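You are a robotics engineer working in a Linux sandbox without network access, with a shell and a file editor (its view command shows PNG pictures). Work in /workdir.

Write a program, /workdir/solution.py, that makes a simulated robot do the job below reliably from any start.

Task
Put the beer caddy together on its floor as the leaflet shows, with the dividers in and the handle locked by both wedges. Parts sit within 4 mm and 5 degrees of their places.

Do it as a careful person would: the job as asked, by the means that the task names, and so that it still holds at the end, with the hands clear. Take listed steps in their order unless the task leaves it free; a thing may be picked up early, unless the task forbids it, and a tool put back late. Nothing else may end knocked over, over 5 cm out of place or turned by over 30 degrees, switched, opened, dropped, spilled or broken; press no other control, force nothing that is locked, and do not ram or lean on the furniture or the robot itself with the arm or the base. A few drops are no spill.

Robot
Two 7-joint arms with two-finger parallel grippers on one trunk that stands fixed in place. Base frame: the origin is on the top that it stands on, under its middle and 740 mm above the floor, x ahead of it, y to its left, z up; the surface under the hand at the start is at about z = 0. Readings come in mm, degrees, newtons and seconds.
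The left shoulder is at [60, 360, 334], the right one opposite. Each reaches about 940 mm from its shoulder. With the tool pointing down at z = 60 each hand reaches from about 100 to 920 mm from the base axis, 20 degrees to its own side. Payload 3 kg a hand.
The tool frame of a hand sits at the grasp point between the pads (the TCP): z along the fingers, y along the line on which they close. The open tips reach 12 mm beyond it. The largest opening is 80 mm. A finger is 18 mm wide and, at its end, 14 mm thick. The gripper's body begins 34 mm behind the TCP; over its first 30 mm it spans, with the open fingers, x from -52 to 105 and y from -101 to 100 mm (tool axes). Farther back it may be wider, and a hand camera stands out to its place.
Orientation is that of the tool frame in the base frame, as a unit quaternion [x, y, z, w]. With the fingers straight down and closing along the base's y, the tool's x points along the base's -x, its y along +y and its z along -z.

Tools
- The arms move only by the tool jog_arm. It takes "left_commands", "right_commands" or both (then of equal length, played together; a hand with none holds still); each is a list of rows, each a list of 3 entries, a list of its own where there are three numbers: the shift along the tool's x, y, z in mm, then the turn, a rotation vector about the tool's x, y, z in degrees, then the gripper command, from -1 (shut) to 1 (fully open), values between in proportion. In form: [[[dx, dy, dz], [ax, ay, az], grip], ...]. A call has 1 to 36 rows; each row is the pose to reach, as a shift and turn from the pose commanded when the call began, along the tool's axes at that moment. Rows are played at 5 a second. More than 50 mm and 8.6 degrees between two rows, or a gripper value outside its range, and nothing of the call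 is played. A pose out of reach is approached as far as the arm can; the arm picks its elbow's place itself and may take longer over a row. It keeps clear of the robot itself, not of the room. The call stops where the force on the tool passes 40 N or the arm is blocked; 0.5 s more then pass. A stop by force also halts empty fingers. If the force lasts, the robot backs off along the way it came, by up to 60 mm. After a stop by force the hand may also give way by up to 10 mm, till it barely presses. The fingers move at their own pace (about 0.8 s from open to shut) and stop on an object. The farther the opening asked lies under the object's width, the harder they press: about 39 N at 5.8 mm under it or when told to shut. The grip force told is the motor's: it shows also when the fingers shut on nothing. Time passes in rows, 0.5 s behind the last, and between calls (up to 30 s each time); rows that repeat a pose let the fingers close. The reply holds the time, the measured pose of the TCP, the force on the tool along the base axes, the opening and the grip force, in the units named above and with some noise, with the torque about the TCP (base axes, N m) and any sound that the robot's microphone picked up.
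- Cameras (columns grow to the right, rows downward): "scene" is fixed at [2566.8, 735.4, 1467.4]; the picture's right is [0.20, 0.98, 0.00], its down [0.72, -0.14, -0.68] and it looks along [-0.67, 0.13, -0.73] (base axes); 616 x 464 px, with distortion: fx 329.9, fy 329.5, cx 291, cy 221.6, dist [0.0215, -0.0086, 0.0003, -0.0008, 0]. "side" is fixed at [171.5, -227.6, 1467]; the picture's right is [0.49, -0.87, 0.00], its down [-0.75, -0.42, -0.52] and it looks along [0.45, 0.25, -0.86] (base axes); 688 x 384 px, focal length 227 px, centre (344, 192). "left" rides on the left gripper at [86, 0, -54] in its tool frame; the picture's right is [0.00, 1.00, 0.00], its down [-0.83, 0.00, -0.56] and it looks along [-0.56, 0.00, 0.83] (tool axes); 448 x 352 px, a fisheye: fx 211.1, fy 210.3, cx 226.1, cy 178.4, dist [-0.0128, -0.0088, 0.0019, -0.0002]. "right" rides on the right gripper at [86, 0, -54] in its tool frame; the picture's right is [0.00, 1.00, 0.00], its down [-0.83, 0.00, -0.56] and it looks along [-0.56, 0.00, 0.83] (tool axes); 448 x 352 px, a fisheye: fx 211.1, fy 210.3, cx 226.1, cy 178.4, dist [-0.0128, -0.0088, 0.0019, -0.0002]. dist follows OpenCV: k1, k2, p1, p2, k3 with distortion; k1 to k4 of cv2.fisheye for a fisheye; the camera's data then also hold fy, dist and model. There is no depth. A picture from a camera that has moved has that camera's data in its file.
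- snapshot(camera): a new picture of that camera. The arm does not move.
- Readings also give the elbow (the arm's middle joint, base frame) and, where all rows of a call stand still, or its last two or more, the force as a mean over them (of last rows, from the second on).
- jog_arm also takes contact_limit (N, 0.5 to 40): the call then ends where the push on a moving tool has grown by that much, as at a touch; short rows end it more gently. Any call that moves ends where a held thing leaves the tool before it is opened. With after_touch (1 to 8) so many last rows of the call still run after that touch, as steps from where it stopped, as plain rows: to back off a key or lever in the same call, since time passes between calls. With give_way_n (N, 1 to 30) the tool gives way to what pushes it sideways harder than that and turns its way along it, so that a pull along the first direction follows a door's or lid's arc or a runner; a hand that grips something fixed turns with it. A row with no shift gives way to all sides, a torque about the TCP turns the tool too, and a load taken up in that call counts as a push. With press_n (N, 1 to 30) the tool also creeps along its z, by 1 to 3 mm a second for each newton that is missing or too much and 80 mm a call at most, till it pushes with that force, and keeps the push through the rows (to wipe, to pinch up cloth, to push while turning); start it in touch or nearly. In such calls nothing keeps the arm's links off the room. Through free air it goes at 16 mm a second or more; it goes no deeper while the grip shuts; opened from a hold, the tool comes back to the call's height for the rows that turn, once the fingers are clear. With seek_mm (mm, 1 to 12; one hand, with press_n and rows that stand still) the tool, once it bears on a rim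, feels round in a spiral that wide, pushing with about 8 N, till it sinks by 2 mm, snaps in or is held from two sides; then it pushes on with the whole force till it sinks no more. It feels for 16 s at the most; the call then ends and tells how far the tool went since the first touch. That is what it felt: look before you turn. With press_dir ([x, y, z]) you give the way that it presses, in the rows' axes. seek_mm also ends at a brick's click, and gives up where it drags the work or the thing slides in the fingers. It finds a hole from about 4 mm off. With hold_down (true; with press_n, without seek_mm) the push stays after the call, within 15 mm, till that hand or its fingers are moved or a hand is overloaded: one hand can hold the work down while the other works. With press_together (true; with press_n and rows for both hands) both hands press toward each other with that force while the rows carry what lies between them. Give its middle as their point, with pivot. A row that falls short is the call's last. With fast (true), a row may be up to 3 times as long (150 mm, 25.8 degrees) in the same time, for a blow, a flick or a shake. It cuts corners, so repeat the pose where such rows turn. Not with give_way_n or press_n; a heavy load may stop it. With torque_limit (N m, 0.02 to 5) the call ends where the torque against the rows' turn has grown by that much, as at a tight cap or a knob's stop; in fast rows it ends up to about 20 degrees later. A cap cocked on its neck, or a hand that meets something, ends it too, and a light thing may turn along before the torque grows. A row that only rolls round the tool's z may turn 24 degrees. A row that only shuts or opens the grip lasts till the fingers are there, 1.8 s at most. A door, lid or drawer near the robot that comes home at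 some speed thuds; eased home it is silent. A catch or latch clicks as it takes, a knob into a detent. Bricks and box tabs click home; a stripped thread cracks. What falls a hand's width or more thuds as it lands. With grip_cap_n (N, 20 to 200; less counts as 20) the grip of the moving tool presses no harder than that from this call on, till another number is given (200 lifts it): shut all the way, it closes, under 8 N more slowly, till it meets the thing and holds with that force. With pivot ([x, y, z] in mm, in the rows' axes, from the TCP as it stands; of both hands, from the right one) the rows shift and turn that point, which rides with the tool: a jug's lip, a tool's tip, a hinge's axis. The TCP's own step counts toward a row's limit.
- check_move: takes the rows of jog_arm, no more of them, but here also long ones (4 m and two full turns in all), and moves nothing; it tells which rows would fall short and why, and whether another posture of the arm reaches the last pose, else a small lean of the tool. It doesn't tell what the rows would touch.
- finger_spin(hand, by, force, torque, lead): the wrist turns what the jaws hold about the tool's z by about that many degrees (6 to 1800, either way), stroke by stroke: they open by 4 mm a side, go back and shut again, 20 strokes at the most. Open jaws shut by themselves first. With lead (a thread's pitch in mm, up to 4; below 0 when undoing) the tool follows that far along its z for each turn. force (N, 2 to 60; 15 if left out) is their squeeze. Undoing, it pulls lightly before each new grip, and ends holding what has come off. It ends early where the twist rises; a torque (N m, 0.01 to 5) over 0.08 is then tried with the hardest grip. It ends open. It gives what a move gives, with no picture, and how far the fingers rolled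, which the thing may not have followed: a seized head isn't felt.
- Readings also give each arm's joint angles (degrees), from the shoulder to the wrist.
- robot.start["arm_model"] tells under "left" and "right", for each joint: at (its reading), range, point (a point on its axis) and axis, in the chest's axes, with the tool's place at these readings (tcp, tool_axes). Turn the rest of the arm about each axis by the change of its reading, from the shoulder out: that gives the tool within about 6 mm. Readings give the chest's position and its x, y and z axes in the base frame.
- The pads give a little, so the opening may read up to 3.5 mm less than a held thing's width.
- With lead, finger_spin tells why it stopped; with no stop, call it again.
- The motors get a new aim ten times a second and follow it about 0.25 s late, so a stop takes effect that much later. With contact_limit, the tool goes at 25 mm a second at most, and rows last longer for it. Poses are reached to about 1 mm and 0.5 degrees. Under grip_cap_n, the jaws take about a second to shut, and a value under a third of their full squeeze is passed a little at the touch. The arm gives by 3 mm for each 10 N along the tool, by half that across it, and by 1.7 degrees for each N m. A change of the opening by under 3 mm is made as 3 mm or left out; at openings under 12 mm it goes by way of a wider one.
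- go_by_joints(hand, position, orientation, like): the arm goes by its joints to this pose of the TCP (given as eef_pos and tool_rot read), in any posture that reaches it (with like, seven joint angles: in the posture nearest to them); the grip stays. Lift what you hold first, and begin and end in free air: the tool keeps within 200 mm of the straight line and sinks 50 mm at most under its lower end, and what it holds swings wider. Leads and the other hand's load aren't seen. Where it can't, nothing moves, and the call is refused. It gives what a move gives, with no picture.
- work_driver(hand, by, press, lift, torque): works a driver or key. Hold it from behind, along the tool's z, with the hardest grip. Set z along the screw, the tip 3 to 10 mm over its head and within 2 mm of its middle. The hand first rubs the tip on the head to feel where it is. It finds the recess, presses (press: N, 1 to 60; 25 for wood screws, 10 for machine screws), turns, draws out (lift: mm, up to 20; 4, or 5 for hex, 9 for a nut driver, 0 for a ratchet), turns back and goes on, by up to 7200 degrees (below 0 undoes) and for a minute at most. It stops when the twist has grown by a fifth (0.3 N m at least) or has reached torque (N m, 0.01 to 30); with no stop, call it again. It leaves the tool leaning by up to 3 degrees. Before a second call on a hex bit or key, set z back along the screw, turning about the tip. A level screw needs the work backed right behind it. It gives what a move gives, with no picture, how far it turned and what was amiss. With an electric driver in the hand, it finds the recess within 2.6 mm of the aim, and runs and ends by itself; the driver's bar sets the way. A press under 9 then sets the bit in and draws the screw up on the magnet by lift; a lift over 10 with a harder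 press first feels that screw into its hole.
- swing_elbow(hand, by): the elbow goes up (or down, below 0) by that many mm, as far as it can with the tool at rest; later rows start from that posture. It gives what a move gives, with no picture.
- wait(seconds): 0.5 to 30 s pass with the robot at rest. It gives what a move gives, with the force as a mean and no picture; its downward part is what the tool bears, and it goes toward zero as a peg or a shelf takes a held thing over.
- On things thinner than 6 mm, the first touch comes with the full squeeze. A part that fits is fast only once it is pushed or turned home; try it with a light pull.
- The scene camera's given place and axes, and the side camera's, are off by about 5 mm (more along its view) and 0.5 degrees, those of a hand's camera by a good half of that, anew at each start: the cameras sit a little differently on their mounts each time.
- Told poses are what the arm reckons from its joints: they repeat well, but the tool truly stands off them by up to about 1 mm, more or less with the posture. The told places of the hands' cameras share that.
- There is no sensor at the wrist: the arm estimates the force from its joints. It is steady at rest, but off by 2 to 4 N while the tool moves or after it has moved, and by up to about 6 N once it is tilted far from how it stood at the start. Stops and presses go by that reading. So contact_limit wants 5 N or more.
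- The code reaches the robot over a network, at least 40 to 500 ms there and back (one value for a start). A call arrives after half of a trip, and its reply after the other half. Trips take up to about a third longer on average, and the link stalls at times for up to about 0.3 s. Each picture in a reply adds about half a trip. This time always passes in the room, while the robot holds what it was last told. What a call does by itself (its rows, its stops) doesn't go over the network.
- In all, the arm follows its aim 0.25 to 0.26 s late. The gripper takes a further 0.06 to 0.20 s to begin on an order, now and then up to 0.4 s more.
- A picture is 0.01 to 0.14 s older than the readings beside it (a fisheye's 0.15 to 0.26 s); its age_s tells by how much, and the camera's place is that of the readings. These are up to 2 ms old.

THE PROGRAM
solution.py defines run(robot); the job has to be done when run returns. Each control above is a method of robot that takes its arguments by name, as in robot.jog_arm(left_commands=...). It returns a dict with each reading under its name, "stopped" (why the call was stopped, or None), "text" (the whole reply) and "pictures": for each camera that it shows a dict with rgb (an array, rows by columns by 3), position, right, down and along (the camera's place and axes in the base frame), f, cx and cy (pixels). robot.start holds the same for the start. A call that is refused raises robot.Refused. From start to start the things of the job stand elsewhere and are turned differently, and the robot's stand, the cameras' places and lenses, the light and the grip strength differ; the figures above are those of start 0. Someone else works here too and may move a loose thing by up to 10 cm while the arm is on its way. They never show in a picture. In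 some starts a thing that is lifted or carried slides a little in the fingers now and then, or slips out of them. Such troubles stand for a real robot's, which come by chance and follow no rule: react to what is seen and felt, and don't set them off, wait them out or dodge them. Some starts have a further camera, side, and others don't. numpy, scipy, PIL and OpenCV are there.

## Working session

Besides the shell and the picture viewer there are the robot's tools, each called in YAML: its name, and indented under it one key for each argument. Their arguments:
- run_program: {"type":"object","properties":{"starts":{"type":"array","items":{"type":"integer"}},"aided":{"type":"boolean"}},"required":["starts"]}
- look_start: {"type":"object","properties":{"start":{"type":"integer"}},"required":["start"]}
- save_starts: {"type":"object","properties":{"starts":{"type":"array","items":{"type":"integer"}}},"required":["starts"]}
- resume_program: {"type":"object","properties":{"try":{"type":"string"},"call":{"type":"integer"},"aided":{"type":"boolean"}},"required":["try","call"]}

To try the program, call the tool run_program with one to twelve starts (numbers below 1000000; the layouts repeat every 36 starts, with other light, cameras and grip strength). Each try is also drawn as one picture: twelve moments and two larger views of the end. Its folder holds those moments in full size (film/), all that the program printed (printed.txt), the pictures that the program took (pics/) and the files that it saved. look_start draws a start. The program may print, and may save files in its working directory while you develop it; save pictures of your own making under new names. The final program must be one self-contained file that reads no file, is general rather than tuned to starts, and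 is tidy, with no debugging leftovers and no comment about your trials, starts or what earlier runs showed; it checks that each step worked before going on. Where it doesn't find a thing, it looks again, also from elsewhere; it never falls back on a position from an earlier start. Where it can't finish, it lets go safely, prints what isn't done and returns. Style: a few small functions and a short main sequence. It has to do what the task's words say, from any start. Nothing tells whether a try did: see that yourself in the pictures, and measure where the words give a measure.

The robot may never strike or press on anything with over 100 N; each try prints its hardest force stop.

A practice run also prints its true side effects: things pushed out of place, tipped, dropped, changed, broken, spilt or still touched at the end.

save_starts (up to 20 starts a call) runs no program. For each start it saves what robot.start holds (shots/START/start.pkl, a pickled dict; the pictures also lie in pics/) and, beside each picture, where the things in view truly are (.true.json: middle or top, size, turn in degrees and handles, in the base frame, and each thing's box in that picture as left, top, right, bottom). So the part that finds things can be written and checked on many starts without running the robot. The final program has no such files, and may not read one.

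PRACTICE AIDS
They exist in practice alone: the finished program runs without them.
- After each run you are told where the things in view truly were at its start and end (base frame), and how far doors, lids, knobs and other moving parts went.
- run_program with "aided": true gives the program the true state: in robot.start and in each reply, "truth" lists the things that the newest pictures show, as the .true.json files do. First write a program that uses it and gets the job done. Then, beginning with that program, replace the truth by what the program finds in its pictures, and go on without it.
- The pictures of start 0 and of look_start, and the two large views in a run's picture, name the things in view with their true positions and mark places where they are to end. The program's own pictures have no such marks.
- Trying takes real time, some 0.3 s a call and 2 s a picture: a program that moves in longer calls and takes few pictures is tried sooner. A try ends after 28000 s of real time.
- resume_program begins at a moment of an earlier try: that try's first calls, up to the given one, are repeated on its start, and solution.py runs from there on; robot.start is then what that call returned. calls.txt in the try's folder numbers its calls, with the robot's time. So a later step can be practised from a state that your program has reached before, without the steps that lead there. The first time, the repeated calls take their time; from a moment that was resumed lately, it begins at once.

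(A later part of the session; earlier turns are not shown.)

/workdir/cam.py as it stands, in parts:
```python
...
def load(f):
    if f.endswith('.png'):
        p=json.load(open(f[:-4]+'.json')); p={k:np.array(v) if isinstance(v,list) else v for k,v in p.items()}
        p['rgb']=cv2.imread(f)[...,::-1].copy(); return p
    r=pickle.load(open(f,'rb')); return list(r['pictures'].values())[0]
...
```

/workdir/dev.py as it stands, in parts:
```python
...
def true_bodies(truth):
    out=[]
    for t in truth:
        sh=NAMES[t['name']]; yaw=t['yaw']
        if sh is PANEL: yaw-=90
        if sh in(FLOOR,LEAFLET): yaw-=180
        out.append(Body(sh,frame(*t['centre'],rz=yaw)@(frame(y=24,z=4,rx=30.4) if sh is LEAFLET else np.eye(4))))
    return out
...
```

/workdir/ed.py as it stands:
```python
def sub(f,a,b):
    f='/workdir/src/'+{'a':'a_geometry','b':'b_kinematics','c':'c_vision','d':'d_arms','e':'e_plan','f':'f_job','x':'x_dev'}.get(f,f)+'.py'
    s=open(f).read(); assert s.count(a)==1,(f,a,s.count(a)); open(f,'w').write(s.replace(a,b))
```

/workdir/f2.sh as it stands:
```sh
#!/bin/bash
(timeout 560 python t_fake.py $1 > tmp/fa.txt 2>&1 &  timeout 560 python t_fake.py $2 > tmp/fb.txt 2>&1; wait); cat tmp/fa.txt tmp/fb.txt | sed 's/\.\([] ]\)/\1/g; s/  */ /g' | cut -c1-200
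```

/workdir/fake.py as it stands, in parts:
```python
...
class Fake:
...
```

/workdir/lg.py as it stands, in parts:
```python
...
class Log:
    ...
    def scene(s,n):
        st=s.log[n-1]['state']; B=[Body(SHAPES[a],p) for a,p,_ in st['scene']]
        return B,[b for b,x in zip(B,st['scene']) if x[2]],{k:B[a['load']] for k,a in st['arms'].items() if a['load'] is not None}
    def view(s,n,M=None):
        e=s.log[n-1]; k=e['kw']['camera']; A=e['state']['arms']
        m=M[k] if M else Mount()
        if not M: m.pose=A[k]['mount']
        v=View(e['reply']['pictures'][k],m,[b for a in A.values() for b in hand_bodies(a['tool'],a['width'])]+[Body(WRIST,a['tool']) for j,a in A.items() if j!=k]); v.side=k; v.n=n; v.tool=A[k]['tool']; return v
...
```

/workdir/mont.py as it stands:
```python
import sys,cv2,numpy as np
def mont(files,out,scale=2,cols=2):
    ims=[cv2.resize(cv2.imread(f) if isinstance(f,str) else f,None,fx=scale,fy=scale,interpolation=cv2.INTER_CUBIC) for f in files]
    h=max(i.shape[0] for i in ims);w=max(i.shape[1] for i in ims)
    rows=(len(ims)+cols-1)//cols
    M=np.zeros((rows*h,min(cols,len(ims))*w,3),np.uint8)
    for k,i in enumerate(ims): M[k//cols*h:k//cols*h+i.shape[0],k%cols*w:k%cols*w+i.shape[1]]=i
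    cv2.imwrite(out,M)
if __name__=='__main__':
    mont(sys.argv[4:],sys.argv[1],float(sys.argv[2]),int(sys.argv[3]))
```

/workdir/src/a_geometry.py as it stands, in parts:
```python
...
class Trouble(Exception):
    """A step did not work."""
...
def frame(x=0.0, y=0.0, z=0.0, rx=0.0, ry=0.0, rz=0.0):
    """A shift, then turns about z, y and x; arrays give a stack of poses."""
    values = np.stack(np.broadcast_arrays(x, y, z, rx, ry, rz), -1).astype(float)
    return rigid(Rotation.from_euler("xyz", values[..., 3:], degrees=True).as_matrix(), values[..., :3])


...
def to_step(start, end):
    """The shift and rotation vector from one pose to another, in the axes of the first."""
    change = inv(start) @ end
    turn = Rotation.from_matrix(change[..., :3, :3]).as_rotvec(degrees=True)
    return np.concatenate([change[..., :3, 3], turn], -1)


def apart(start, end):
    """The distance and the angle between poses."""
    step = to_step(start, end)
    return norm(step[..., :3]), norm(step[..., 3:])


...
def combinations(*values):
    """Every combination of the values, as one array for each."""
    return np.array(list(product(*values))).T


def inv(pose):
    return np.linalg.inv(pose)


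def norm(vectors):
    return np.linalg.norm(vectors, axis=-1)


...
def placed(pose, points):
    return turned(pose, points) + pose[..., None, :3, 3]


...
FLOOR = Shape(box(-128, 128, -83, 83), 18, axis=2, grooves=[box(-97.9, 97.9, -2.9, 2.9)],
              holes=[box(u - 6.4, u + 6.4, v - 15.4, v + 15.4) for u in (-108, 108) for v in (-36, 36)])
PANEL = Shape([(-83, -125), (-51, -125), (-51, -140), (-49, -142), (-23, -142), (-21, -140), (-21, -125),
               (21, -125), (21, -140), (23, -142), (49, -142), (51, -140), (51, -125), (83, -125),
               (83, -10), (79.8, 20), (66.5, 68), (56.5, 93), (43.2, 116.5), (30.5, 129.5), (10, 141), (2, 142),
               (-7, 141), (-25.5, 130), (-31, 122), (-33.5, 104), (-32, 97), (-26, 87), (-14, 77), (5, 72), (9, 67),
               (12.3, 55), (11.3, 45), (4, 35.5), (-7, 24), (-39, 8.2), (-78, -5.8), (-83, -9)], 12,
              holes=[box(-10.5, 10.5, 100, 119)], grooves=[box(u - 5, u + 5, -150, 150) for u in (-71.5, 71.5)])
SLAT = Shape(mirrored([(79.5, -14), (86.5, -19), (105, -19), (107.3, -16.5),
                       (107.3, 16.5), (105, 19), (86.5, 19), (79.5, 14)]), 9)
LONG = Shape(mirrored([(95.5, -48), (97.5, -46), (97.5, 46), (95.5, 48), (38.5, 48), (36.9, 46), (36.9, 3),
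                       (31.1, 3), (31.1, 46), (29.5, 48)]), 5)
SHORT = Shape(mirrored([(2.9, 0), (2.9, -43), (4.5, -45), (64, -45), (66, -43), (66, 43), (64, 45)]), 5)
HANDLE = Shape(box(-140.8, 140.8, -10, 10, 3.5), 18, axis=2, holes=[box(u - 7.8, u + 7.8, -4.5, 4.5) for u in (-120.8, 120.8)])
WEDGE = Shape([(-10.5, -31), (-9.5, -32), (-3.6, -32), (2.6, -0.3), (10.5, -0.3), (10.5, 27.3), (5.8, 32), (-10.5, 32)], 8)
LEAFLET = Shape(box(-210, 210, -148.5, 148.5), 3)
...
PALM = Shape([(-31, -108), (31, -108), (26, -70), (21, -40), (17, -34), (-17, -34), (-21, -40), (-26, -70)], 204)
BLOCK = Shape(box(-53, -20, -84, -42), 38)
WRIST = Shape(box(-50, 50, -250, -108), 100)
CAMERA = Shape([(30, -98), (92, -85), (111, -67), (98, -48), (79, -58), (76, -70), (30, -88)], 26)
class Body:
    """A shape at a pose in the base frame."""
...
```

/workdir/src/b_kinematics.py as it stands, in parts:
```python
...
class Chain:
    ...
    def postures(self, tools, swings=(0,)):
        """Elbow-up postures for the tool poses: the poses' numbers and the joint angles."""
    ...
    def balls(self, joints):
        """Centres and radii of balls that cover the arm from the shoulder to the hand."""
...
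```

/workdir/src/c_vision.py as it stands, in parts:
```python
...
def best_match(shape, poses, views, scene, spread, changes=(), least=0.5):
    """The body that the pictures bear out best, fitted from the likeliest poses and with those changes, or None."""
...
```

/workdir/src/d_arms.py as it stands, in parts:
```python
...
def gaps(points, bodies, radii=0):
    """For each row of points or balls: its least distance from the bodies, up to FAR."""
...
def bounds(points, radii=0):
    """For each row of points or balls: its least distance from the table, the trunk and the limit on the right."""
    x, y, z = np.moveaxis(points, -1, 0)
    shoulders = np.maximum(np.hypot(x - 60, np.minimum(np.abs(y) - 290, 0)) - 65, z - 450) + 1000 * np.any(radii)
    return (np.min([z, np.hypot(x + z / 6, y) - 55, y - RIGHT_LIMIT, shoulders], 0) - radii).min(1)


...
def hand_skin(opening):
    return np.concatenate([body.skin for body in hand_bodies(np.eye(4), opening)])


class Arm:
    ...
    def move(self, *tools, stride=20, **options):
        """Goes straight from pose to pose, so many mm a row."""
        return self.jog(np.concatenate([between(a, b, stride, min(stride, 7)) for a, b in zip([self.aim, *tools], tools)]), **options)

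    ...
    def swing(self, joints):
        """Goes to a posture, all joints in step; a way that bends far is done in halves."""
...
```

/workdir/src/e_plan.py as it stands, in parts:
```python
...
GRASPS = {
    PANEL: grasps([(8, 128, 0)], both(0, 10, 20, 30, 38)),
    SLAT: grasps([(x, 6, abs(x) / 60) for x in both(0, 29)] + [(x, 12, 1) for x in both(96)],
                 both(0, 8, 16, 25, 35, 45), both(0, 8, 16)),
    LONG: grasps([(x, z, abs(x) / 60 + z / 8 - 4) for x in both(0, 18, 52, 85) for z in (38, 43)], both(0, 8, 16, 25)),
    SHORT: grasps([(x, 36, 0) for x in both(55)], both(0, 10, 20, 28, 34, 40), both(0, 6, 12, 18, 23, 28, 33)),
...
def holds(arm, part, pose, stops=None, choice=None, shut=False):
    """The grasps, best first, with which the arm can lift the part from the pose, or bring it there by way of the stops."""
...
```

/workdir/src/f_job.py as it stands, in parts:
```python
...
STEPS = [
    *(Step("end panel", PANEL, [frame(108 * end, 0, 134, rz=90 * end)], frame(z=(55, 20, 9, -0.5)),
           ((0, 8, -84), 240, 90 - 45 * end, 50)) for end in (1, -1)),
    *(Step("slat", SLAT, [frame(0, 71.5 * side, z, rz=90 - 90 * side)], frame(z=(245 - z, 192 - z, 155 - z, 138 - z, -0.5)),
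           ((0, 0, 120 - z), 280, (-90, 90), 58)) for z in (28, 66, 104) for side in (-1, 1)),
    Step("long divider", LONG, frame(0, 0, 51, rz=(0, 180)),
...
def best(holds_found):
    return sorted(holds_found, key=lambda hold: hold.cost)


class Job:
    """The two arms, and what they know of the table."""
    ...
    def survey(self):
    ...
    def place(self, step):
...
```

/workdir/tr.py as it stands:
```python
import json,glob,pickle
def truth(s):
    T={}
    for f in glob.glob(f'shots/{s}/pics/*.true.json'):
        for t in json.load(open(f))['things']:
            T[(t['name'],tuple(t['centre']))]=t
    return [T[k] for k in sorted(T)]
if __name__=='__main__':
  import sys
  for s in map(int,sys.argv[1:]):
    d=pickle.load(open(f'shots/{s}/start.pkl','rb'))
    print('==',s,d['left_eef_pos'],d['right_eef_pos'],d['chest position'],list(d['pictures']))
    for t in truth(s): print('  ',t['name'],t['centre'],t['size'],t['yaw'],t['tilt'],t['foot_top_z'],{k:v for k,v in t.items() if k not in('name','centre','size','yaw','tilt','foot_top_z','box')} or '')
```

View /workdir/tmp/m.png

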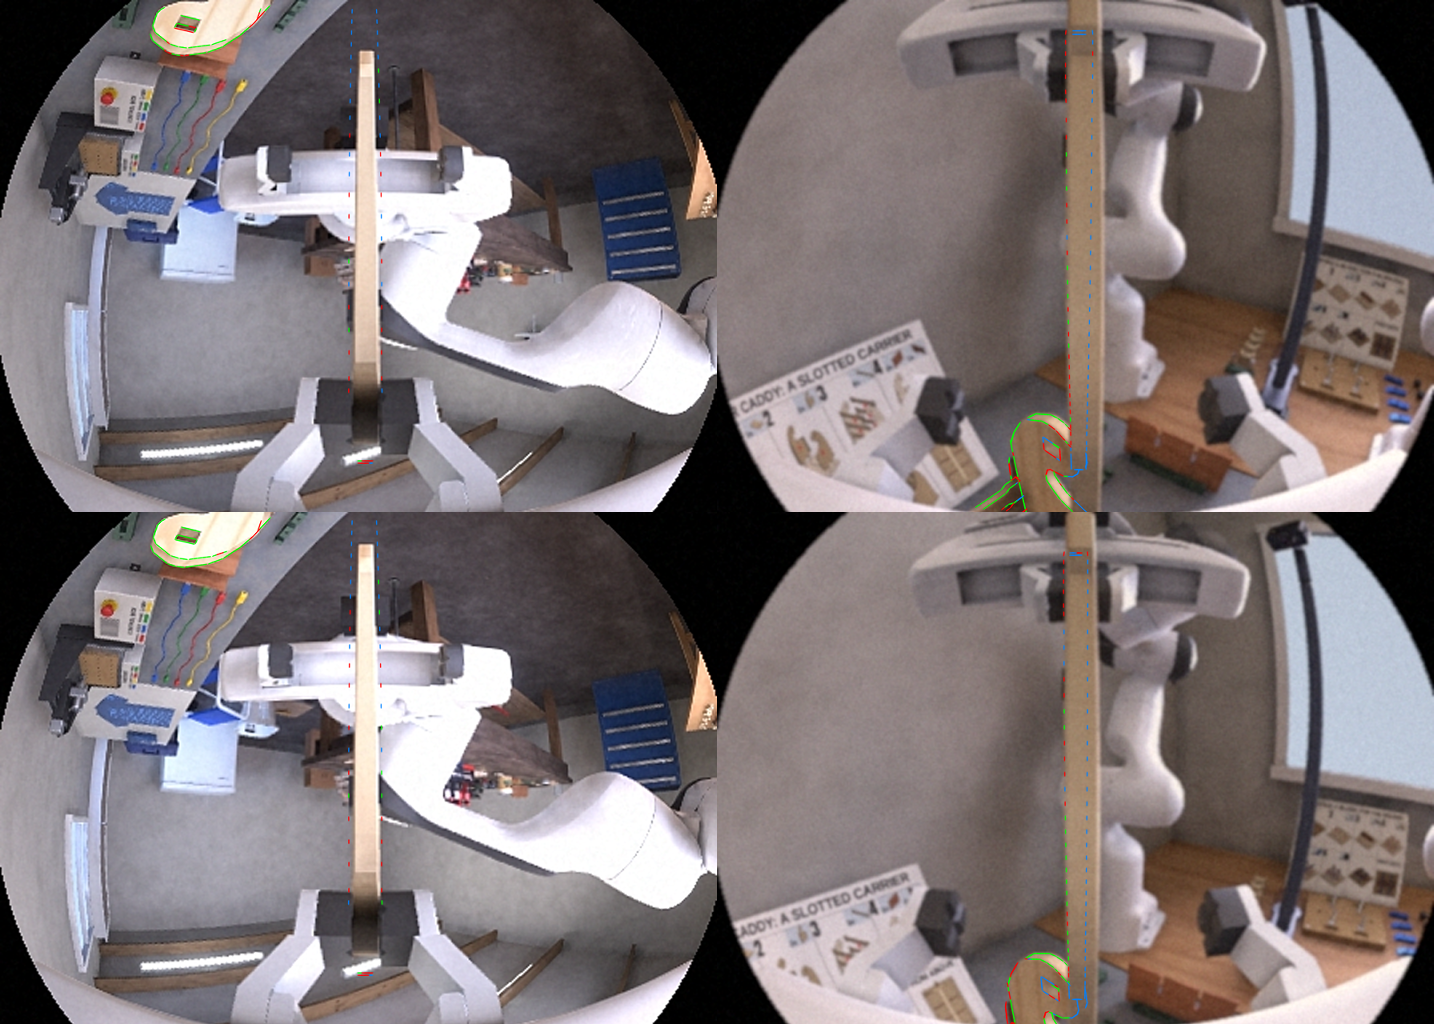

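```bash
cd /workdir && cat t_pk.py; python t_pk.py '017_*' | cut -c1-170 | head -90
```

```text
from lg import *
import dev
from tr import truth
for run in sys.argv[1:]:
  for d in sorted(glob.glob('runs/'+run)):
    run=d.split('/')[1]; L=Log(run); T=true_bodies(truth(int(run.split('start')[1])%36))
    for n in L.snaps():
        if 'pick' not in L.log[n-1]['where']: continue
        v=L.view(n); B,built,_=L.scene(n); tcp=(v.tool@inv(BACK))[:3,3]; p=min((b for b in B if b not in built),key=lambda b:b.distance(tcp))
        if p.shape in(PANEL,HANDLE): continue
        t=min((b for b in T if b.shape is p.shape),key=lambda b:norm(b.place-p.place)); t=min(t.pose@p.shape.twins,key=lambda q:apart(q,p.pose)[1])
        print(run[4:],n,SN[p.shape],to_step(t,p.pose)[[0,1,2,5]].round(1),end=' ')
        for sp in((.3,1,.3,.5,.1,1),(1,1,.5,.5,.1,1)):
            y,yaw=combinations(range(-9,10),np.arange(-4,4.1,.8)); s=best_match(p.shape,p.pose@frame(y=y,rz=yaw),[v],set(B)-{p},sp)
            print(s and to_step(t,s.pose)[[0,1,2,5]].round(1),end=' | ')
        q=Body(p.shape,p.pose); fit([v],[q],set(B)-{p},{q:(1,1,.5,.5,.1,1)},(2,1.5,1,1)); print(round(support(q,[v],set(B)-{p}),2),to_step(t,q.pose)[[0,1,2,5]].round(1))
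start10 194 slat [ 0.1 -0.1  0.2  0.1] [0.85] [0.3 0.7 0.2 0.1] | [0.89] [1.5 0.7 0.7 0.1] | 0.85 [1.4 0.7 0.6 0.1]
start10 236 slat [0.4 0.  0.2 0.1] [0.75, 0.75, 0.75] [0.4 0.8 0.2 0.1] | [0.75, 0.75, 0.75] [0.8 0.8 0.4 0.1] | 0.75 [0.3 0.8 0.3 0.1]
start10 296 slat [ 1.1  1.   0.5 -0. ] [0.86] [ 1.1 -0.2  0.6  0. ] | [0.87] [ 0.3 -0.2  0.9  0. ] | 0.87 [ 0.3 -0.2  0.9  0. ]
start10 384 slat [ 1.   1.   0.6 -0.1] [0.84] [0.7 0.5 0.5 0.2] | [0.84] [0.4 0.5 0.6 0.2] | 0.84 [0.4 0.5 0.6 0.2]
start10 528 slat [ 0.4 -0.2  0.4 -0.5] [0.79, 0.79, 0.2] [ 0.4  0.6  0.3 -0.5] | [0.85] [-0.8  0.6  0.1 -0.6] | 0.85 [-0.7  0.5  0.1 -0.6]
start10 583 slat [ 1.1  1.2  0.9 -0.1] [0.84] [ 1.3 -0.2  0.9  0. ] | [0.87] [ 1.8 -0.2  0.9  0. ] | 0.87 [ 1.8 -0.1  0.9  0. ]
start10 636 long [ 0.1 -2.1 -1.3 -0.8] [0.54, 0.37, 0.29] [ 0.4  0.3 -1.3  0. ] | [0.6, 0.38, 0.26] [ 1.2  0.3 -1.2  0. ] | 0.61 [ 1.2 -0.3 -1.1 -0. ]
start10 677 short [ 1.4  1.3  1.  -0.3] [0.77, 0.54, 0.36] [ 1.5 -0.4  1.2 -0.1] | [0.77, 0.54, 0.37] [ 1.4 -0.3  1.3 -0.1] | 0.78 [ 1.4 -0.2  1.3 -0.1]
start10 717 short [-1.1 -0.6 -6.3 -0. ] [0.62, 0.49, 0.49] [-0.6  5.4 -6.3 -0.2] | [0.63, 0.51, 0.51] [-0.5  5.5 -6.5 -0.1] | 0.51 [-1.6  0.1 -6.2  0. ]
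start11 148 slat [-1.  -1.3  0.1  0. ] [0.85] [-0.9 -0.3  0.1  0. ] | [0.9] [-0.6 -0.3  0.7  0. ] | 0.9 [-0.6 -0.3  0.7  0. ]
start11 190 slat [-0.5 -1.2 -0.  -0. ] [0.76, 0.76, 0.76] [-0.5 -0.2  0.1  0. ] | [0.9] [ 0.9 -0.2  0.5  0. ] | 0.9 [ 0.9 -0.3  0.5  0. ]
start11 250 slat [-0.5 -0.4  0.8 -0.1] [0.9] [-0.5 -0.8  0.8 -0. ] | [0.9] [-0.5 -0.8  0.8 -0. ] | 0.9 [-0.5 -0.8  0.8 -0. ]
start11 306 slat [-0.5 -0.1  1.2 -0.1] [0.89] [-0.6 -0.5  1.2 -0.1] | [0.89] [-0.8 -0.5  1.1 -0.1] | 0.89 [-0.8 -0.5  1.1 -0.1]
start11 360 slat [-0.4  0.   1.2 -0.1] [0.87] [-0.7 -1.3  1.2  0.2] | [0.87] [-1.  -1.3  1.1  0.2] | 0.87 [-1.  -1.3  1.1  0.2]
start11 415 slat [-1.  -1.5  0.1  0. ] [0.82] [-0.9 -0.4  0.1  0.1] | [0.87] [-0.2 -0.4  0.2  0.1] | 0.87 [-0.2 -0.5  0.2  0.1]
start11 468 long [-0.3 -0.8 -1.5  0. ] [0.69, 0.26, 0.21] [-0.3 -0.9 -1.4 -0. ] | [0.66, 0.24, 0.23] [ 0.2 -0.9 -1.4 -0. ] | 0.66 [ 0.2 -0.9 -1.4 -0. ]
start11 509 short [-0.4 -0.2  0.2  0. ] [0.61, 0.36, 0.35] [-0.5 -0.1  0.2 -0. ] | [0.68, 0.49, 0.35] [-1.4 -0.1 -0.1 -0. ] | 0.66 [-1.4 -0.1 -0.1 -0. ]
start11 549 short [-0.7 -0.7  0.   0. ] [0.71, 0.34, 0.31] [-0.9 -1.3  0.1 -0.3] | [0.73, 0.48, 0.33] [-1.  -1.2  0.2 -0.3] | 0.73 [-1.  -1.2  0.2 -0.3]
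start12 148 slat [-0.4 -0.4  0.2 -0. ] [0.85] [-0.7  0.8  0.4 -0. ] | [0.85] [-0.8  0.8  0.7 -0. ] | 0.85 [-0.9  0.8  0.5 -0. ]
start12 190 slat [ 0.1 -0.2 -0.  -0.1] [0.79, 0.75, 0.73] [ 0.1  1.   0.1 -0.1] | [0.89] [ 0.7  1.   0.2 -0.1] | 0.88 [ 0.6  1.   0.2 -0.1]
start12 263 slat [-0.4  0.5  0.5 -0.1] [0.9] [-0.4  0.   0.7 -0.1] | [0.9] [-0.3  0.   0.8 -0.1] | 0.9 [-0.3  0.   0.8 -0.1]
start12 332 slat [-0.  -0.5  0.2 -0.1] [0.9] [ 0.1 -0.1  0.4 -0. ] | [0.9] [ 0.3 -0.1  0.7 -0. ] | 0.9 [ 0.3 -0.1  0.7 -0. ]
start12 372 slat [-0.3  0.7  0.8 -0.1] [0.78, 0.78, 0.78] [-0.3  1.3  0.8 -0. ] | [0.84] [ 1.3  1.3  1.  -0. ] | 0.84 [ 1.3  1.3  1.  -0. ]
start12 427 slat [-0.3  0.9  0.9 -0.2] [0.84] [-0.6 -0.6  0.9  0. ] | [0.85] [-1.1 -0.6  0.9  0. ] | 0.85 [-1.1 -0.6  0.9  0. ]
start12 466 slat [ 0.1 -0.1  0.4 -0. ] [0.87] [-0.2  0.6  0.8 -0.1] | [0.87] [-0.4  0.6  1.  -0.1] | 0.87 [-0.4  0.6  1.  -0.1]
start12 504 slat [-0.2  0.6  0.8 -0.1] [0.85] [-0.3  0.7  0.9 -0.1] | [0.9] [-1.   0.7  1.2 -0.1] | 0.9 [-1.   0.7  1.2 -0.1]
start12 542 slat [ 0.7 -0.7  1.1 -0.1] [0.89] [ 0.6  1.2  1.2 -0. ] | [0.89] [ 0.6  1.2  1.3 -0. ] | 0.89 [ 0.6  1.1  1.3 -0. ]
start12 582 slat [ 0.6  1.2  1.2 -0. ] [0.81] [ 0.6 -1.   1.2  0.1] | [0.9] [-1.  -1.   0.9  0.1] | 0.9 [-0.9 -1.   0.9  0.1]
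start12 643 slat [-4.1  1.6  0.7 -0. ] [0.82] [-4.1 -0.1  0.7 -0. ] | [0.86] [-5.5 -0.1  0.7 -0. ] | 0.86 [-5.5 -0.   0.7 -0. ]
start14 162 slat [-0.9 -0.6  0.5  0. ] [0.85] [-0.7 -0.3  0.5 -0. ] | [0.9] [-0.4 -0.3  1.1 -0. ] | 0.9 [-0.4 -0.3  1.1 -0. ]
start14 204 slat [-0.7 -0.4  0.3  0. ] [0.75, 0.75, 0.75] [-0.7 -0.2  0.4 -0.1] | [0.75, 0.75, 0.75] [-0.5 -0.2  0.5 -0.1] | 0.75 [-0.6 -0.2  0.5 -0.1]
start14 264 slat [-0.2  0.8  0.7 -0. ] [0.86] [-0.2 -0.2  0.7  0.1] | [0.9] [-0.6 -0.2  0.6  0.1] | 0.9 [-0.6 -0.2  0.6  0.1]
start14 320 slat [-0.2  0.9  0.7 -0.1] [0.84] [-0.1 -0.1  0.7 -0. ] | [0.84] [-0.  -0.2  0.8 -0. ] | 0.84 [ 0.  -0.1  0.8 -0. ]
start14 374 slat [-0.   1.2  1.1 -0. ] [0.88] [-0.2 -0.9  1.1  0.2] | [0.88] [-0.3 -0.9  1.2  0.2] | 0.88 [-0.3 -0.9  1.2  0.2]
start14 429 slat [-1.  -0.7  0.5  0. ] [0.82] [-1.  -0.1  0.6  0. ] | [0.88] [ 0.  -0.   0.7  0. ] | 0.88 [ 0.  -0.1  0.7  0. ]
start14 482 long [-0.8 -0.1 -0.1 -0. ] [0.74, 0.32, 0.24] [-0.7 -0.4 -0.1 -0. ] | [0.84] [-0.1 -0.4  0.6 -0. ] | 0.76 [-0.4 -0.4  0.3 -0. ]
start14 523 short [ 0.2  0.9  1.1 -0. ] [0.61, 0.43, 0.36] [0.2 0.2 1.2 0. ] | [0.61, 0.43, 0.32] [0.5 0.2 1.2 0. ] | 0.61 [0.5 0.2 1.2 0. ]
start14 563 short [-0.   0.2 -6.6 -0.4] [0.43, 0.34, 0.34] None | [0.51, 0.46, 0.36] [-1.6 -4.4 -6.6  0.3] | 0.45 [-0.5 -0.3 -6.9  0.1]
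start15 152 slat [-0.7 -0.1  0.2 -0. ] [0.85] [-0.8  1.6  0.4 -0.1] | [0.9] [-0.6  1.6  0.9 -0.1] | 0.9 [-0.6  1.6  0.9 -0.1]
start15 201 slat [-0.2  0.1 -0.  -0. ] [0.81] [-0.1  1.5  0.1 -0.1] | [0.81] [ 0.2  1.5  0.3 -0.1] | 0.81 [ 0.2  1.5  0.3 -0.1]
start15 288 slat [-0.2  0.7  0.3 -0.1] [0.9] [-0.3  0.   0.5 -0.1] | [0.9] [-0.4  0.   0.6 -0.1] | 0.9 [-0.4  0.   0.6 -0.1]
start15 327 slat [ 3.7  1.4  0.3 -0. ] [0.89] [ 3.7  0.3  0.4 -0.1] | [0.89] [ 3.5  0.3  0.4 -0.1] | 0.89 [ 3.5  0.3  0.4 -0.1]
start15 382 slat [-0.2  0.9  0.5 -0.2] [0.85] [-0.2  0.1  0.5 -0.1] | [0.85] [-0.2  0.1  0.4 -0.1] | 0.85 [ 0.   0.1  0.4 -0.1]
start15 421 slat [-0.1  0.1  0.5 -0.1] [0.77, 0.77, 0.77] [-0.1  0.9  0.5 -0.2] | [0.77, 0.77, 0.77] [-0.1  0.9  0.6 -0.2] | 0.77 [-0.1  0.9  0.6 -0.2]
start15 457 slat [-0.1  0.9  0.5 -0.2] [0.77, 0.77, 0.77] [-0.1  1.   0.5  0.1] | [0.77, 0.77, 0.77] [-0.1  1.   0.5  0.1] | 0.77 [-0.1  1.   0.5  0.1]
start15 514 slat [-0.2  0.1  0.4 -0.1] [0.84] [-0.1 -0.4  0.4 -0. ] | [0.84] [-0.2 -0.4  0.4 -0. ] | 0.84 [-0.1 -0.4  0.4 -0. ]
start15 572 slat [-0.3  1.2  0.9 -0.2] [0.82] [-0.4 -0.6  1.   0.1] | [0.87] [-1.2 -0.6  1.   0.1] | 0.87 [-1.2 -0.6  1.   0.1]
start15 628 long [-0.4  1.3 -1.2  0.2] [0.67, 0.65, 0.31] [-0.4 -0.3 -1.1 -0.1] | [0.65, 0.64, 0.31] [ 0.3 -0.4 -0.6 -0.1] | 0.65 [ 0.3 -0.2 -0.7 -0. ]
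start15 669 short [-0.1  1.2  1.1 -0.3] [0.57, 0.52, 0.22] [-0.   2.1  1.1 -0.8] | [0.58, 0.52, 0.29] [ 0.3  2.1  1.1 -0.8] | 0.6 [ 0.4  1.1  1.2 -0. ]
start15 709 short [-1.1  0.4  1.3  0. ] [0.88] [-1.3 -0.2  1.4 -0.3] | [0.88] [-1.3 -0.2  1.4 -0.3] | 0.84 [-1.3 -0.3  1.3 -0.2]
```

```bash
cd /workdir && cat > t_w.py <<'E'
from lg import *
L=Log('017_start12')
for ns in ((654,655),(654,)):
    V=[L.view(n) for n in ns]; B,built,loads=L.scene(654); st=L.log[653]['state']['arms']['right']; part=loads['right']; grasp=inv(st['grip']); others=set(B)-{part}
    x,z,turn=combinations(range(-24,25,4),range(-24,25,4),range(-90,91,3)); t=time.time()
    play=(1,1,1,*0.05+np.abs(grasp[:3,1]))
    s=best_match(SLAT,st['tool']@frame(x,0,z,ry=turn)@inv(grasp),V,others,play)
    print(time.time()-t, to_step(np.eye(4),grasp), s and (to_step(np.eye(4),inv(s.pose)@st['tool']), to_step(st['tool'],s.pose@grasp)))
E
python t_w.py
```

```text
[0.46, 0.42, 0.36] 1.2694132328033447 [ -96.      0.     12.   -171.67    0.    -54.13] None
[0.65, 0.63, 0.58] 0.6346137523651123 [ -96.      0.     12.   -171.67    0.    -54.13] (array([-118.27,    1.65,   -4.35,  150.2 ,   -0.03,   99.17]), array([ 23.78,   1.64,  14.06,   0.02, -31.87,  -0.01]))
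```

```bash
cd /workdir && python - <<'E'
from ed import sub
sub('a','''        """Points all over the surface, about 11 mm apart."""
        rim = np.concatenate([np.linspace(a, b, int(norm(b - a) / 11) + 1, endpoint=False)''','''        """Points all over the surface, so close along the edges that no board passes between them unnoticed."""
        rim = np.concatenate([np.linspace(a, b, int(norm(b - a) / 8) + 1, endpoint=False)''')
sub('a','''        layers = [(rim, level) for level in np.linspace(-self.half, self.half, int(self.half / 6.5) + 2)]
        layers += [(grid, -self.half), (grid, self.half)]
''','''        layers = [(np.r_[rim, grid], level) for level in (-self.half, self.half)]
        layers += [(np.r_[self.outline, rim[k % 4::4]], level)
                   for k, level in enumerate(np.linspace(-self.half, self.half, int(self.half / 4) + 2)[1:-1])]
''')
sub('d','''        if short:
            raise Trouble(f"the {self.side} arm may not go there")
        self.swing(way[5])
        self.swing(joints)
''','''        if not short:
            self.swing(way[5])
            self.swing(joints)
        elif not self.move(tools[-1]):
            raise Trouble(f"the {self.side} arm may not go there")
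''')
sub('f','frame(-45, 182, rz=(0, 180))','frame(-10, 194, rz=(0, 180))')
E
python - <<'E'
from dev import *
print({n:len(globals()[n].skin) for n in 'FINGER PALM BLOCK WRIST CAMERA FLOOR PANEL SLAT LONG SHORT HANDLE WEDGE LEAFLET'.split()}, len(hand_skin(20)))
E
git log --oneline 2>/dev/null | head -3; ls *.py; ./f2.sh 0 18
```

```text
{'FINGER': 71, 'PALM': 497, 'BLOCK': 86, 'WRIST': 454, 'CAMERA': 107, 'FLOOR': 558, 'PANEL': 527, 'SLAT': 215, 'LONG': 324, 'SHORT': 224, 'HANDLE': 242, 'WEDGE': 64, 'LEAFLET': 364} 832
build.py
cam.py
dev.py
dg.py
ed.py
fake.py
lg.py
lib0.py
mont.py
rect.py
solution.py
t_b.py
t_b2.py
t_b3.py
t_ba.py
t_c.py
t_cl.py
t_col.py
t_diag.py
t_fake.py
t_fit.py
t_h.py
t_h2.py
t_kin.py
t_l.py
t_leaf.py
t_m.py
t_m2.py
t_me.py
t_pk.py
t_plan.py
t_pole.py
t_r.py
t_r2.py
t_ref.py
t_s.py
t_search.py
t_sh.py
t_show.py
t_sl.py
t_st.py
t_v.py
t_views.py
t_w.py
t_x.py
t_z.py
tr.py
tr2.py
===== 0
-1 handle pick [582 -15] r c4.2 u-20 lean[0 0] cam[ 1 -0] | eye 300 az90 sl55 | put r c0.4 u-20 lean[-0 0] cam[-1 0] | 5s robot 34
0 end panel pick [ 850 -300] r c0.7 u8 lean[-10 -0] cam[-1 0] | eye 288 az115 sl50 | put r c0.3 u8 lean[ -0 -10] cam[-0 -1] | 2s robot 61
1 end panel pick [ 270 -300] l c0.5 u8 lean[-0 -0] cam[-1 0] | noroute eye 360 az-35 sl65 | put l c0.2 u8 lean[-0 0] cam[-0 1] | 10s robot 92
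2 slat pick [ 338 -110] r c3.9 u0 lean[ 0 16] cam[ 0 -1] | eye 336 az70 sl58 | put r c1.5 u-0 lean[16 -0] cam[-1 0] | 23s robot 135
3 slat pick [ 376 -110] r c4.7 u-96 lean[0 0] cam[ 0 -1] | eye 336 az-90 sl58 | put l c0.7 u-29 lean[0 0] cam[ 1 -0] | 18s robot 189
4 slat pick [ 744 -110] l c4.7 u-96 lean[-0 -0] cam[-0 1] | eye 336 az90 sl58 | put r c0.9 u0 lean[16 0] cam[-1 -0] | 16s robot 241
5 slat pick [ 782 -110] l c5.2 u-96 lean[-0 16] cam[-0 1] | eye 336 az90 sl58 | put r c1.2 u0 lean[16 0] cam[-1 -0] | 11s robot 291
6 slat pick [ 819 -131] r c6.5 u96 lean[ -0 -25] cam[-0 1] | eye 336 az-50 sl58 | put l c1.4 u29 lean[8 0] cam[ 1 -0] | 11s robot 343
7 slat pick [ 300 -110] r c5.1 u-96 lean[-0 35] cam[ 0 -1] | eye 336 az-90 sl58 | put l c0.4 u0 lean[8 0] cam[-1 0] | 7s robot 397
8 long divider pick [ 225 -120] l c5.7 u18 lean[-0 -8] cam[-0 1] | eye 336 az-90 sl45 | put l c2.0 u18 lean[8 0] cam[-1 -0] | 13s robot 432
9 short divider pick [ 875 -130] r c5.1 u55 lean[ -5 -28] cam[-0 1] | eye 280 az110 sl50 | put r c0.8 u-55 lean[ -0 -28] cam[0 1] | 6s robot 471
10 short divider pick [ 921 -130] r c13.3 u55 lean[-23 -34] cam[-0 1] | eye 420 az70 sl65 | put r c0.7 u-55 lean[-0 34] cam[ 0 -1] | 4s robot 508
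11 handle pick [550 29] l c8.9 u-129 lean[-0 -0] cam[ 1 -0] | eye 240 az-40 sl65 | put l c2.0 u-129 lean[0 0] cam[1 0] | eye 200 az-100 sl65 | eye 190 az125 sl55 | eye 190 az-55 sl55 | 5s robot 556
12 wedge pick [ 390 -285] l c1.0 u0 lean[-0 -8] cam[0 1] | eye 285 az-120 sl65 | put l c0.3 u0 lean[-0 -8] cam[0 1] | eye 190 az125 sl55 | eye 190 az-55 sl55 | 6s robot 601
13 wedge pick [ 730 -285] r c1.6 u0 lean[ -0 -16] cam[0 1] | eye 228 az80 sl80 | put r c0.4 u-0 lean[ -0 -16] cam[-0 1] | eye 190 az125 sl55 | eye 190 az-55 sl55 | 3s robot 654
===== 18
-1 handle pick [ 553 -117] r c4.2 u20 lean[0 0] cam[ 1 -0] | eye 300 az90 sl55 | put r c0.4 u-20 lean[ 0 -0] cam[ 1 -0] | 5s robot 31
0 end panel pick [ 850 -400] r c0.8 u8 lean[-10 -0] cam[-1 0] | eye 288 az115 sl50 | put r c0.3 u8 lean[ -0 -10] cam[-0 -1] | 1s robot 60
1 end panel pick [ 270 -400] r c1.7 u8 lean[20 -0] cam[-1 0] | eye 288 az65 sl50 | put r c0.4 u8 lean[ 0 -20] cam[-0 1] | 1s robot 92
2 slat pick [ 338 -210] r c4.2 u0 lean[ 0 16] cam[ 0 -1] | noroute 
 room [43.98 6 ] 94 [[ 4 -26 1 147 24 59 82]
 [ 32 1 0 162 -29 29 -31]] [[ 452 -273 326]
 [ 338 -193 87]] other [453 360 820]

 TROUBLE there is no clear way for the right arm ['<lambda>', 'place', 'pick', 'pick', 'trav', 'travel']
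24s robot 97
3 slat pick [ 338 -210] l c3.6 u29 lean[-0 -0] cam[-0 1] | eye 336 az-110 sl58 | put l c0.6 u-29 lean[ 0 -0] cam[ 1 -0] | 11s robot 134
4 slat pick [ 376 -210] l c4.3 u-96 lean[-0 -0] cam[-0 1] | eye 336 az90 sl58 | put r c0.9 u0 lean[16 -0] cam[-1 -0] | 24s robot 191
5 slat pick [ 782 -210] r c4.8 u-96 lean[0 8] cam[ 0 -1] | eye 336 az-110 sl58 | put l c0.9 u0 lean[-16 0] cam[ 1 -0] | 9s robot 245
6 slat pick [ 744 -210] l c5.3 u-96 lean[-0 25] cam[-0 1] | eye 336 az90 sl58 | put r c0.9 u0 lean[16 0] cam[-1 -0] | 12s robot 296
7 slat pick [ 820 -210] r c4.5 u-96 lean[ 0 -8] cam[ 0 -1] | eye 336 az-70 sl58 | put l c0.4 u-0 lean[8 0] cam[-1 0] | 5s robot 351
8 long divider pick [ 225 -220] l c8.9 u-52 lean[ 0 -8] cam[ 0 -1] | eye 336 az-50 sl45 | put l c3.7 u-52 lean[ 8 -0] cam[1 0] | 15s robot 387
9 short divider pick [ 875 -230] r c4.7 u55 lean[ -6 -20] cam[ 0 -1] | eye 280 az70 sl50 | put r c0.7 u-55 lean[ -0 -20] cam[-0 -1] | 7s robot 425
10 short divider pick [ 921 -230] r c13.3 u55 lean[-23 -34] cam[-0 1] | eye 420 az70 sl65 | put r c0.8 u-55 lean[-0 34] cam[ 0 -1] | 7s robot 465
11 handle
 TROUBLE no handle can be gripped ['<lambda>', 'place', 'choose']
4s robot 467
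12 wedge pick [ 390 -385] r c1.8 u0 lean[-0 -8] cam[0 1] | eye 228 az120 sl80 | put r c0.4 u0 lean[-0 -8] cam[0 1] | eye 228 az125 sl70 | eye 190 az-55 sl55 | 4s robot 520
13 wedge
 TROUBLE no wedge can be gripped ['<lambda>', 'place', 'choose']
1s robot 522
```

```bash
cd /workdir && cat > t_18.py <<'E'
from fake import *
def setup(n,upto):
    R=Fake(n); J=Job(R); J.scene+=true_bodies(truth(n)); J.floor=[b for b in J.scene if b.shape is FLOOR][0]; J.built.append(J.floor)
    if not any(b.shape is LEAFLET for b in J.scene): J.scene.append(Body(LEAFLET,frame(598,J.floor.place[1]-247,138,rx=30.2))); print('(no leaflet truth)',end='')
    for st in STEPS[:upto]:
        p=min((b for b in J.scene if b.shape is st.shape and b not in J.built),key=lambda b:b.place[0],default=None)
        if not p: p=Body(st.shape,None); J.scene.append(p)
        p.pose=J.floor.pose@st.goals[0]; J.built.append(p)
    return J
if __name__=='__main__':
  for n in range(36):
    J=setup(n,13); w=[b for b in J.scene if b.shape is WEDGE and b not in J.built]
    lf=[b for b in J.scene if b.shape is LEAFLET][0]
    if not w: w=[Body(WEDGE,frame(730,J.floor.place[1]-120,36))]
    H=best(h for a in J.arms for h in holds(a,w[0],w[0].pose))
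    print(n,J.floor.place[1],to_step(J.floor.pose,lf.pose)[[0,1,5]].round(),len(H),[(h.arm.side[0],round(float(h.cost),1),int(np.degrees(np.arcsin(-(h.pose@h.grasp)[1,2])).round())) for h in H[:3]])
E
python t_18.py
```

```text
0 -165.0 [  11. -233.   -1.] 10 [('r', 1.0, -19), ('r', 1.0, -16), ('r', 1.1, -8)]
1 -165.0 [  19. -242.   -3.] 12 [('r', 0.8, -19), ('r', 0.9, -22), ('r', 1.0, -16)]
2 -165.0 [  18. -235.    1.] 10 [('r', 1.0, -16), ('r', 1.1, -8), ('r', 1.1, -19)]
3 -165.0 [  12. -248.    0.] 11 [('r', 0.8, -19), ('r', 0.9, -22), ('r', 1.0, -16)]
4 -165.0 [  23. -239.   -1.] 11 [('r', 0.8, -19), ('r', 1.0, -22), ('r', 1.0, -16)]
5 -165.0 [  48. -236.    1.] 10 [('r', 1.0, -16), ('r', 1.1, -19), ('r', 1.1, -8)]
6 -165.0 [ -29. -259.    0.] 13 [('r', 0.8, -19), ('r', 0.9, -26), ('r', 0.9, -22)]
7 -165.0 [ -29. -253.    3.] 11 [('r', 0.8, -19), ('r', 1.0, -22), ('r', 1.0, -16)]
8 -165.0 [  24. -254.    0.] 12 [('r', 0.8, -19), ('r', 0.9, -22), ('r', 1.0, -26)]
9 -165.0 [  51. -247.    4.] 10 [('r', 0.9, -19), ('r', 1.0, -16), ('r', 1.1, -8)]
10 -165.0 [ -18. -238.   -1.] 11 [('r', 0.8, -19), ('r', 1.0, -22), ('r', 1.0, -16)]
11 -165.0 [ -61. -241.    3.] 18 [('r', 1.0, -16), ('r', 1.1, -8), ('r', 1.2, -19)]
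12 -165.0 [  73. -244.    3.] 10 [('r', 0.9, -19), ('r', 1.0, -16), ('r', 1.1, -8)]
13 -165.0 [ 105. -238.   -2.] 11 [('r', 0.9, -19), ('r', 1.0, -16), ('r', 1.0, -22)]
14 -165.0 [ -13. -251.    2.] 11 [('r', 0.8, -19), ('r', 0.9, -22), ('r', 1.0, -16)]
15 -165.0 [ -24. -236.    2.] 9 [('r', 1.1, -16), ('r', 1.1, -8), ('r', 1.3, -4)]
16 -165.0 [  -2. -246.    1.] 11 [('r', 0.8, -19), ('r', 0.9, -22), ('r', 1.0, -16)]
17 -165.0 [ -87. -248.   -4.] 18 [('r', 0.8, -16), ('r', 0.8, -19), ('r', 0.8, -19)]
(no leaflet truth)18 -265.0 [  38. -247.    0.] 1 [('r', 4.2, -19)]
19 -165.0 [ -72. -244.    0.] 18 [('r', 0.8, -19), ('r', 0.8, -16), ('r', 0.9, -8)]
20 -165.0 [   9. -252.    1.] 12 [('r', 0.8, -19), ('r', 0.9, -22), ('r', 1.0, -16)]
21 -165.0 [  14. -233.    0.] 10 [('r', 1.0, -16), ('r', 1.1, -19), ('r', 1.1, -8)]
22 -165.0 [  62. -235.    0.] 10 [('r', 1.0, -19), ('r', 1.0, -16), ('r', 1.1, -8)]
23 -165.0 [ -19. -259.    0.] 13 [('r', 0.8, -19), ('r', 0.9, -22), ('r', 0.9, -26)]
24 -165.0 [ 107. -243.   -2.] 11 [('r', 0.8, -19), ('r', 0.9, -22), ('r', 1.0, -16)]
25 -165.0 [  27. -247.   -3.] 12 [('r', 0.8, -19), ('r', 0.9, -22), ('r', 1.0, -26)]
26 -215.0 [ -37. -235.    0.] 6 [('r', 1.2, -22), ('r', 1.5, -16), ('r', 1.6, -19)]
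27 -165.0 [  35. -252.   -2.] 12 [('r', 0.8, -19), ('r', 0.9, -22), ('r', 0.9, -26)]
28 -215.0 [  22. -239.   -3.] 6 [('r', 1.0, -22), ('r', 1.2, -26), ('r', 1.5, -16)]
29 -165.0 [  18. -243.    2.] 10 [('r', 0.9, -19), ('r', 1.0, -16), ('r', 1.1, -8)]
30 -165.0 [ -11. -248.   -4.] 13 [('r', 0.8, -19), ('r', 0.9, -22), ('r', 0.9, -26)]
31 -165.0 [   0. -252.    0.] 12 [('r', 0.8, -19), ('r', 0.9, -22), ('r', 1.0, -26)]
32 -165.0 [ -55. -250.   -2.] 13 [('r', 0.8, -19), ('r', 0.9, -22), ('r', 0.9, -26)]
33 -165.0 [ -94. -229.    0.] 18 [('r', 0.8, -16), ('r', 0.8, -19), ('r', 0.8, -19)]
34 -165.0 [  -5. -253.   -2.] 13 [('r', 0.8, -19), ('r', 0.9, -22), ('r', 0.9, -26)]
35 -165.0 [  34. -241.    1.] 10 [('r', 0.9, -19), ('r', 1.0, -16), ('r', 1.1, -22)]
```

```bash
cd /workdir && ls runs | grep -E "start(18|26|28)"; cat > t_18b.py <<'E'
from t_18 import *
import json
d=pickle.load(open('runs/008_start18/survey.pkl','rb')); print([t for t in d['truth'] if 'leaf' in t['name']])
J=setup(18,13); lf=[b for b in J.scene if b.shape is LEAFLET][0]; lf.pose=[b for b in true_bodies(d['truth']) if b.shape is LEAFLET][0].pose
w=[b for b in J.scene if b.shape is WEDGE and b not in J.built][0]
skin=hand_skin(34)
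for a in J.arms:
  for g in GRASPS[WEDGE][0]:
    T=w.pose@g; ix,Q=a.chain.postures(T[None],(0,-20,20,-45,45))
    P=placed(T[None],skin); hand={SN[b.shape]:gaps(P,[b])[0].round() for b in J.scene if b is not w and gaps(P,[b])[0]<10}
    if min(hand.values(),default=9)<0: continue
    print(a.side[0],np.degrees(np.arcsin(-T[1,2])).round(),T[1,0].round(),hand,end=' ')
    if len(Q):
        c,r=a.chain.balls(Q); print('bounds',bounds(c,r).round(),{SN[b.shape]:gaps(c,[b],r).round() for b in J.scene if b is not w and gaps(c,[b],r).min()<10},end='')
    print()
E
python t_18b.py | cut -c1-260
```

```text
008_start18
008_start26
010_start18
010_start28
011_start18
011_start28
[]
(no leaflet truth)Traceback (most recent call last):
  File "/workdir/t_18b.py", line 4, in <module>
    J=setup(18,13); lf=[b for b in J.scene if b.shape is LEAFLET][0]; lf.pose=[b for b in true_bodies(d['truth']) if b.shape is LEAFLET][0].pose
                                                                              ~~~~~~~~~~~~~~~~~~~~~~~~~~~~~~~~~~~~~~~~~~~~~~~~~~~~~~~~~~^^^
IndexError: list index out of range
```

look_start:
  start: 18

```text
clock: 0.0
left_eef_pos: [570.0, -48.8, 359.9]
left_tool_rot: [0.0, 1.0, 0.0, 0.0]
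left_contact_force: [0.0, 0.0, 0.0]
left_moment: [0.0, 0.0, 0.0]
left_grip_width: 80.1
left_finger_force: 0.1
left_joint angles: [35.2, 17.8, 4.2, 90.6, -1.4, 71.6, 39.6]
left_elbow: [199.9, 254.1, 609.9]
right_eef_pos: [285.1, -392.7, 380.9]
right_tool_rot: [0.0, 1.0, 0.0, 0.0]
right_contact_force: [0.0, 0.0, 0.0]
right_moment: [0.0, 0.0, 0.0]
right_grip_width: 80.1
right_finger_force: 0.0
right_joint angles: [0.4, -65.2, -6.1, 160.3, -5.6, 84.8, -1.7]
right_elbow: [-192.0, -370.1, 541.0]
chest position: [-0.1, 0.1, 334.0]
chest axes: [[1.0, 0.0, 0.0], [0.0, 1.0, 0.0], [0.0, 0.0, 1.0]]
pictures: runs/018_start18/pics/000_scene.png, runs/018_start18/pics/000_right.png, runs/018_start18/pics/000_left.png, runs/018_start18/pics/000_side.png
```

```bash
cd /workdir && grep -h FOUND runs/01[01]_start18/printed.txt | cut -c1-200; ls runs/011_start18 runs/011_start18/pics | head -40
```

```text
FOUND [('FLOOR', 559.5, -268.1, 14.2)]
FOUND [('FLOOR', 560.4, -264.7, 9.0), ('LEAFLET', 597.7, -512.2, 137.9), ('PANEL', 270.3, -398.9, 145.8), ('PANEL', 850.2, -400.1, 145.9), ('HANDLE', 552.9, -117.0, 8.7), ('SLAT', 376.7, -209.6, 22.9)
runs/011_start18:
calls.txt
film
film.png
log.pkl
pics
printed.txt
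solution.py

runs/011_start18/pics:
000_left.json
000_left.png
000_right.json
000_right.png
000_scene.json
000_scene.png
000_side.json
000_side.png
003_left.json
003_left.png
005_left.json
005_left.png
006_right.json
006_right.png
009_right.json
009_right.png
012_left.json
012_left.png
015_left.json
015_left.png
017_left.json
017_left.png
019_left.json
019_left.png
023_left.json
023_left.png
025_left.json
025_left.png
029_right.json
029_right.png
```

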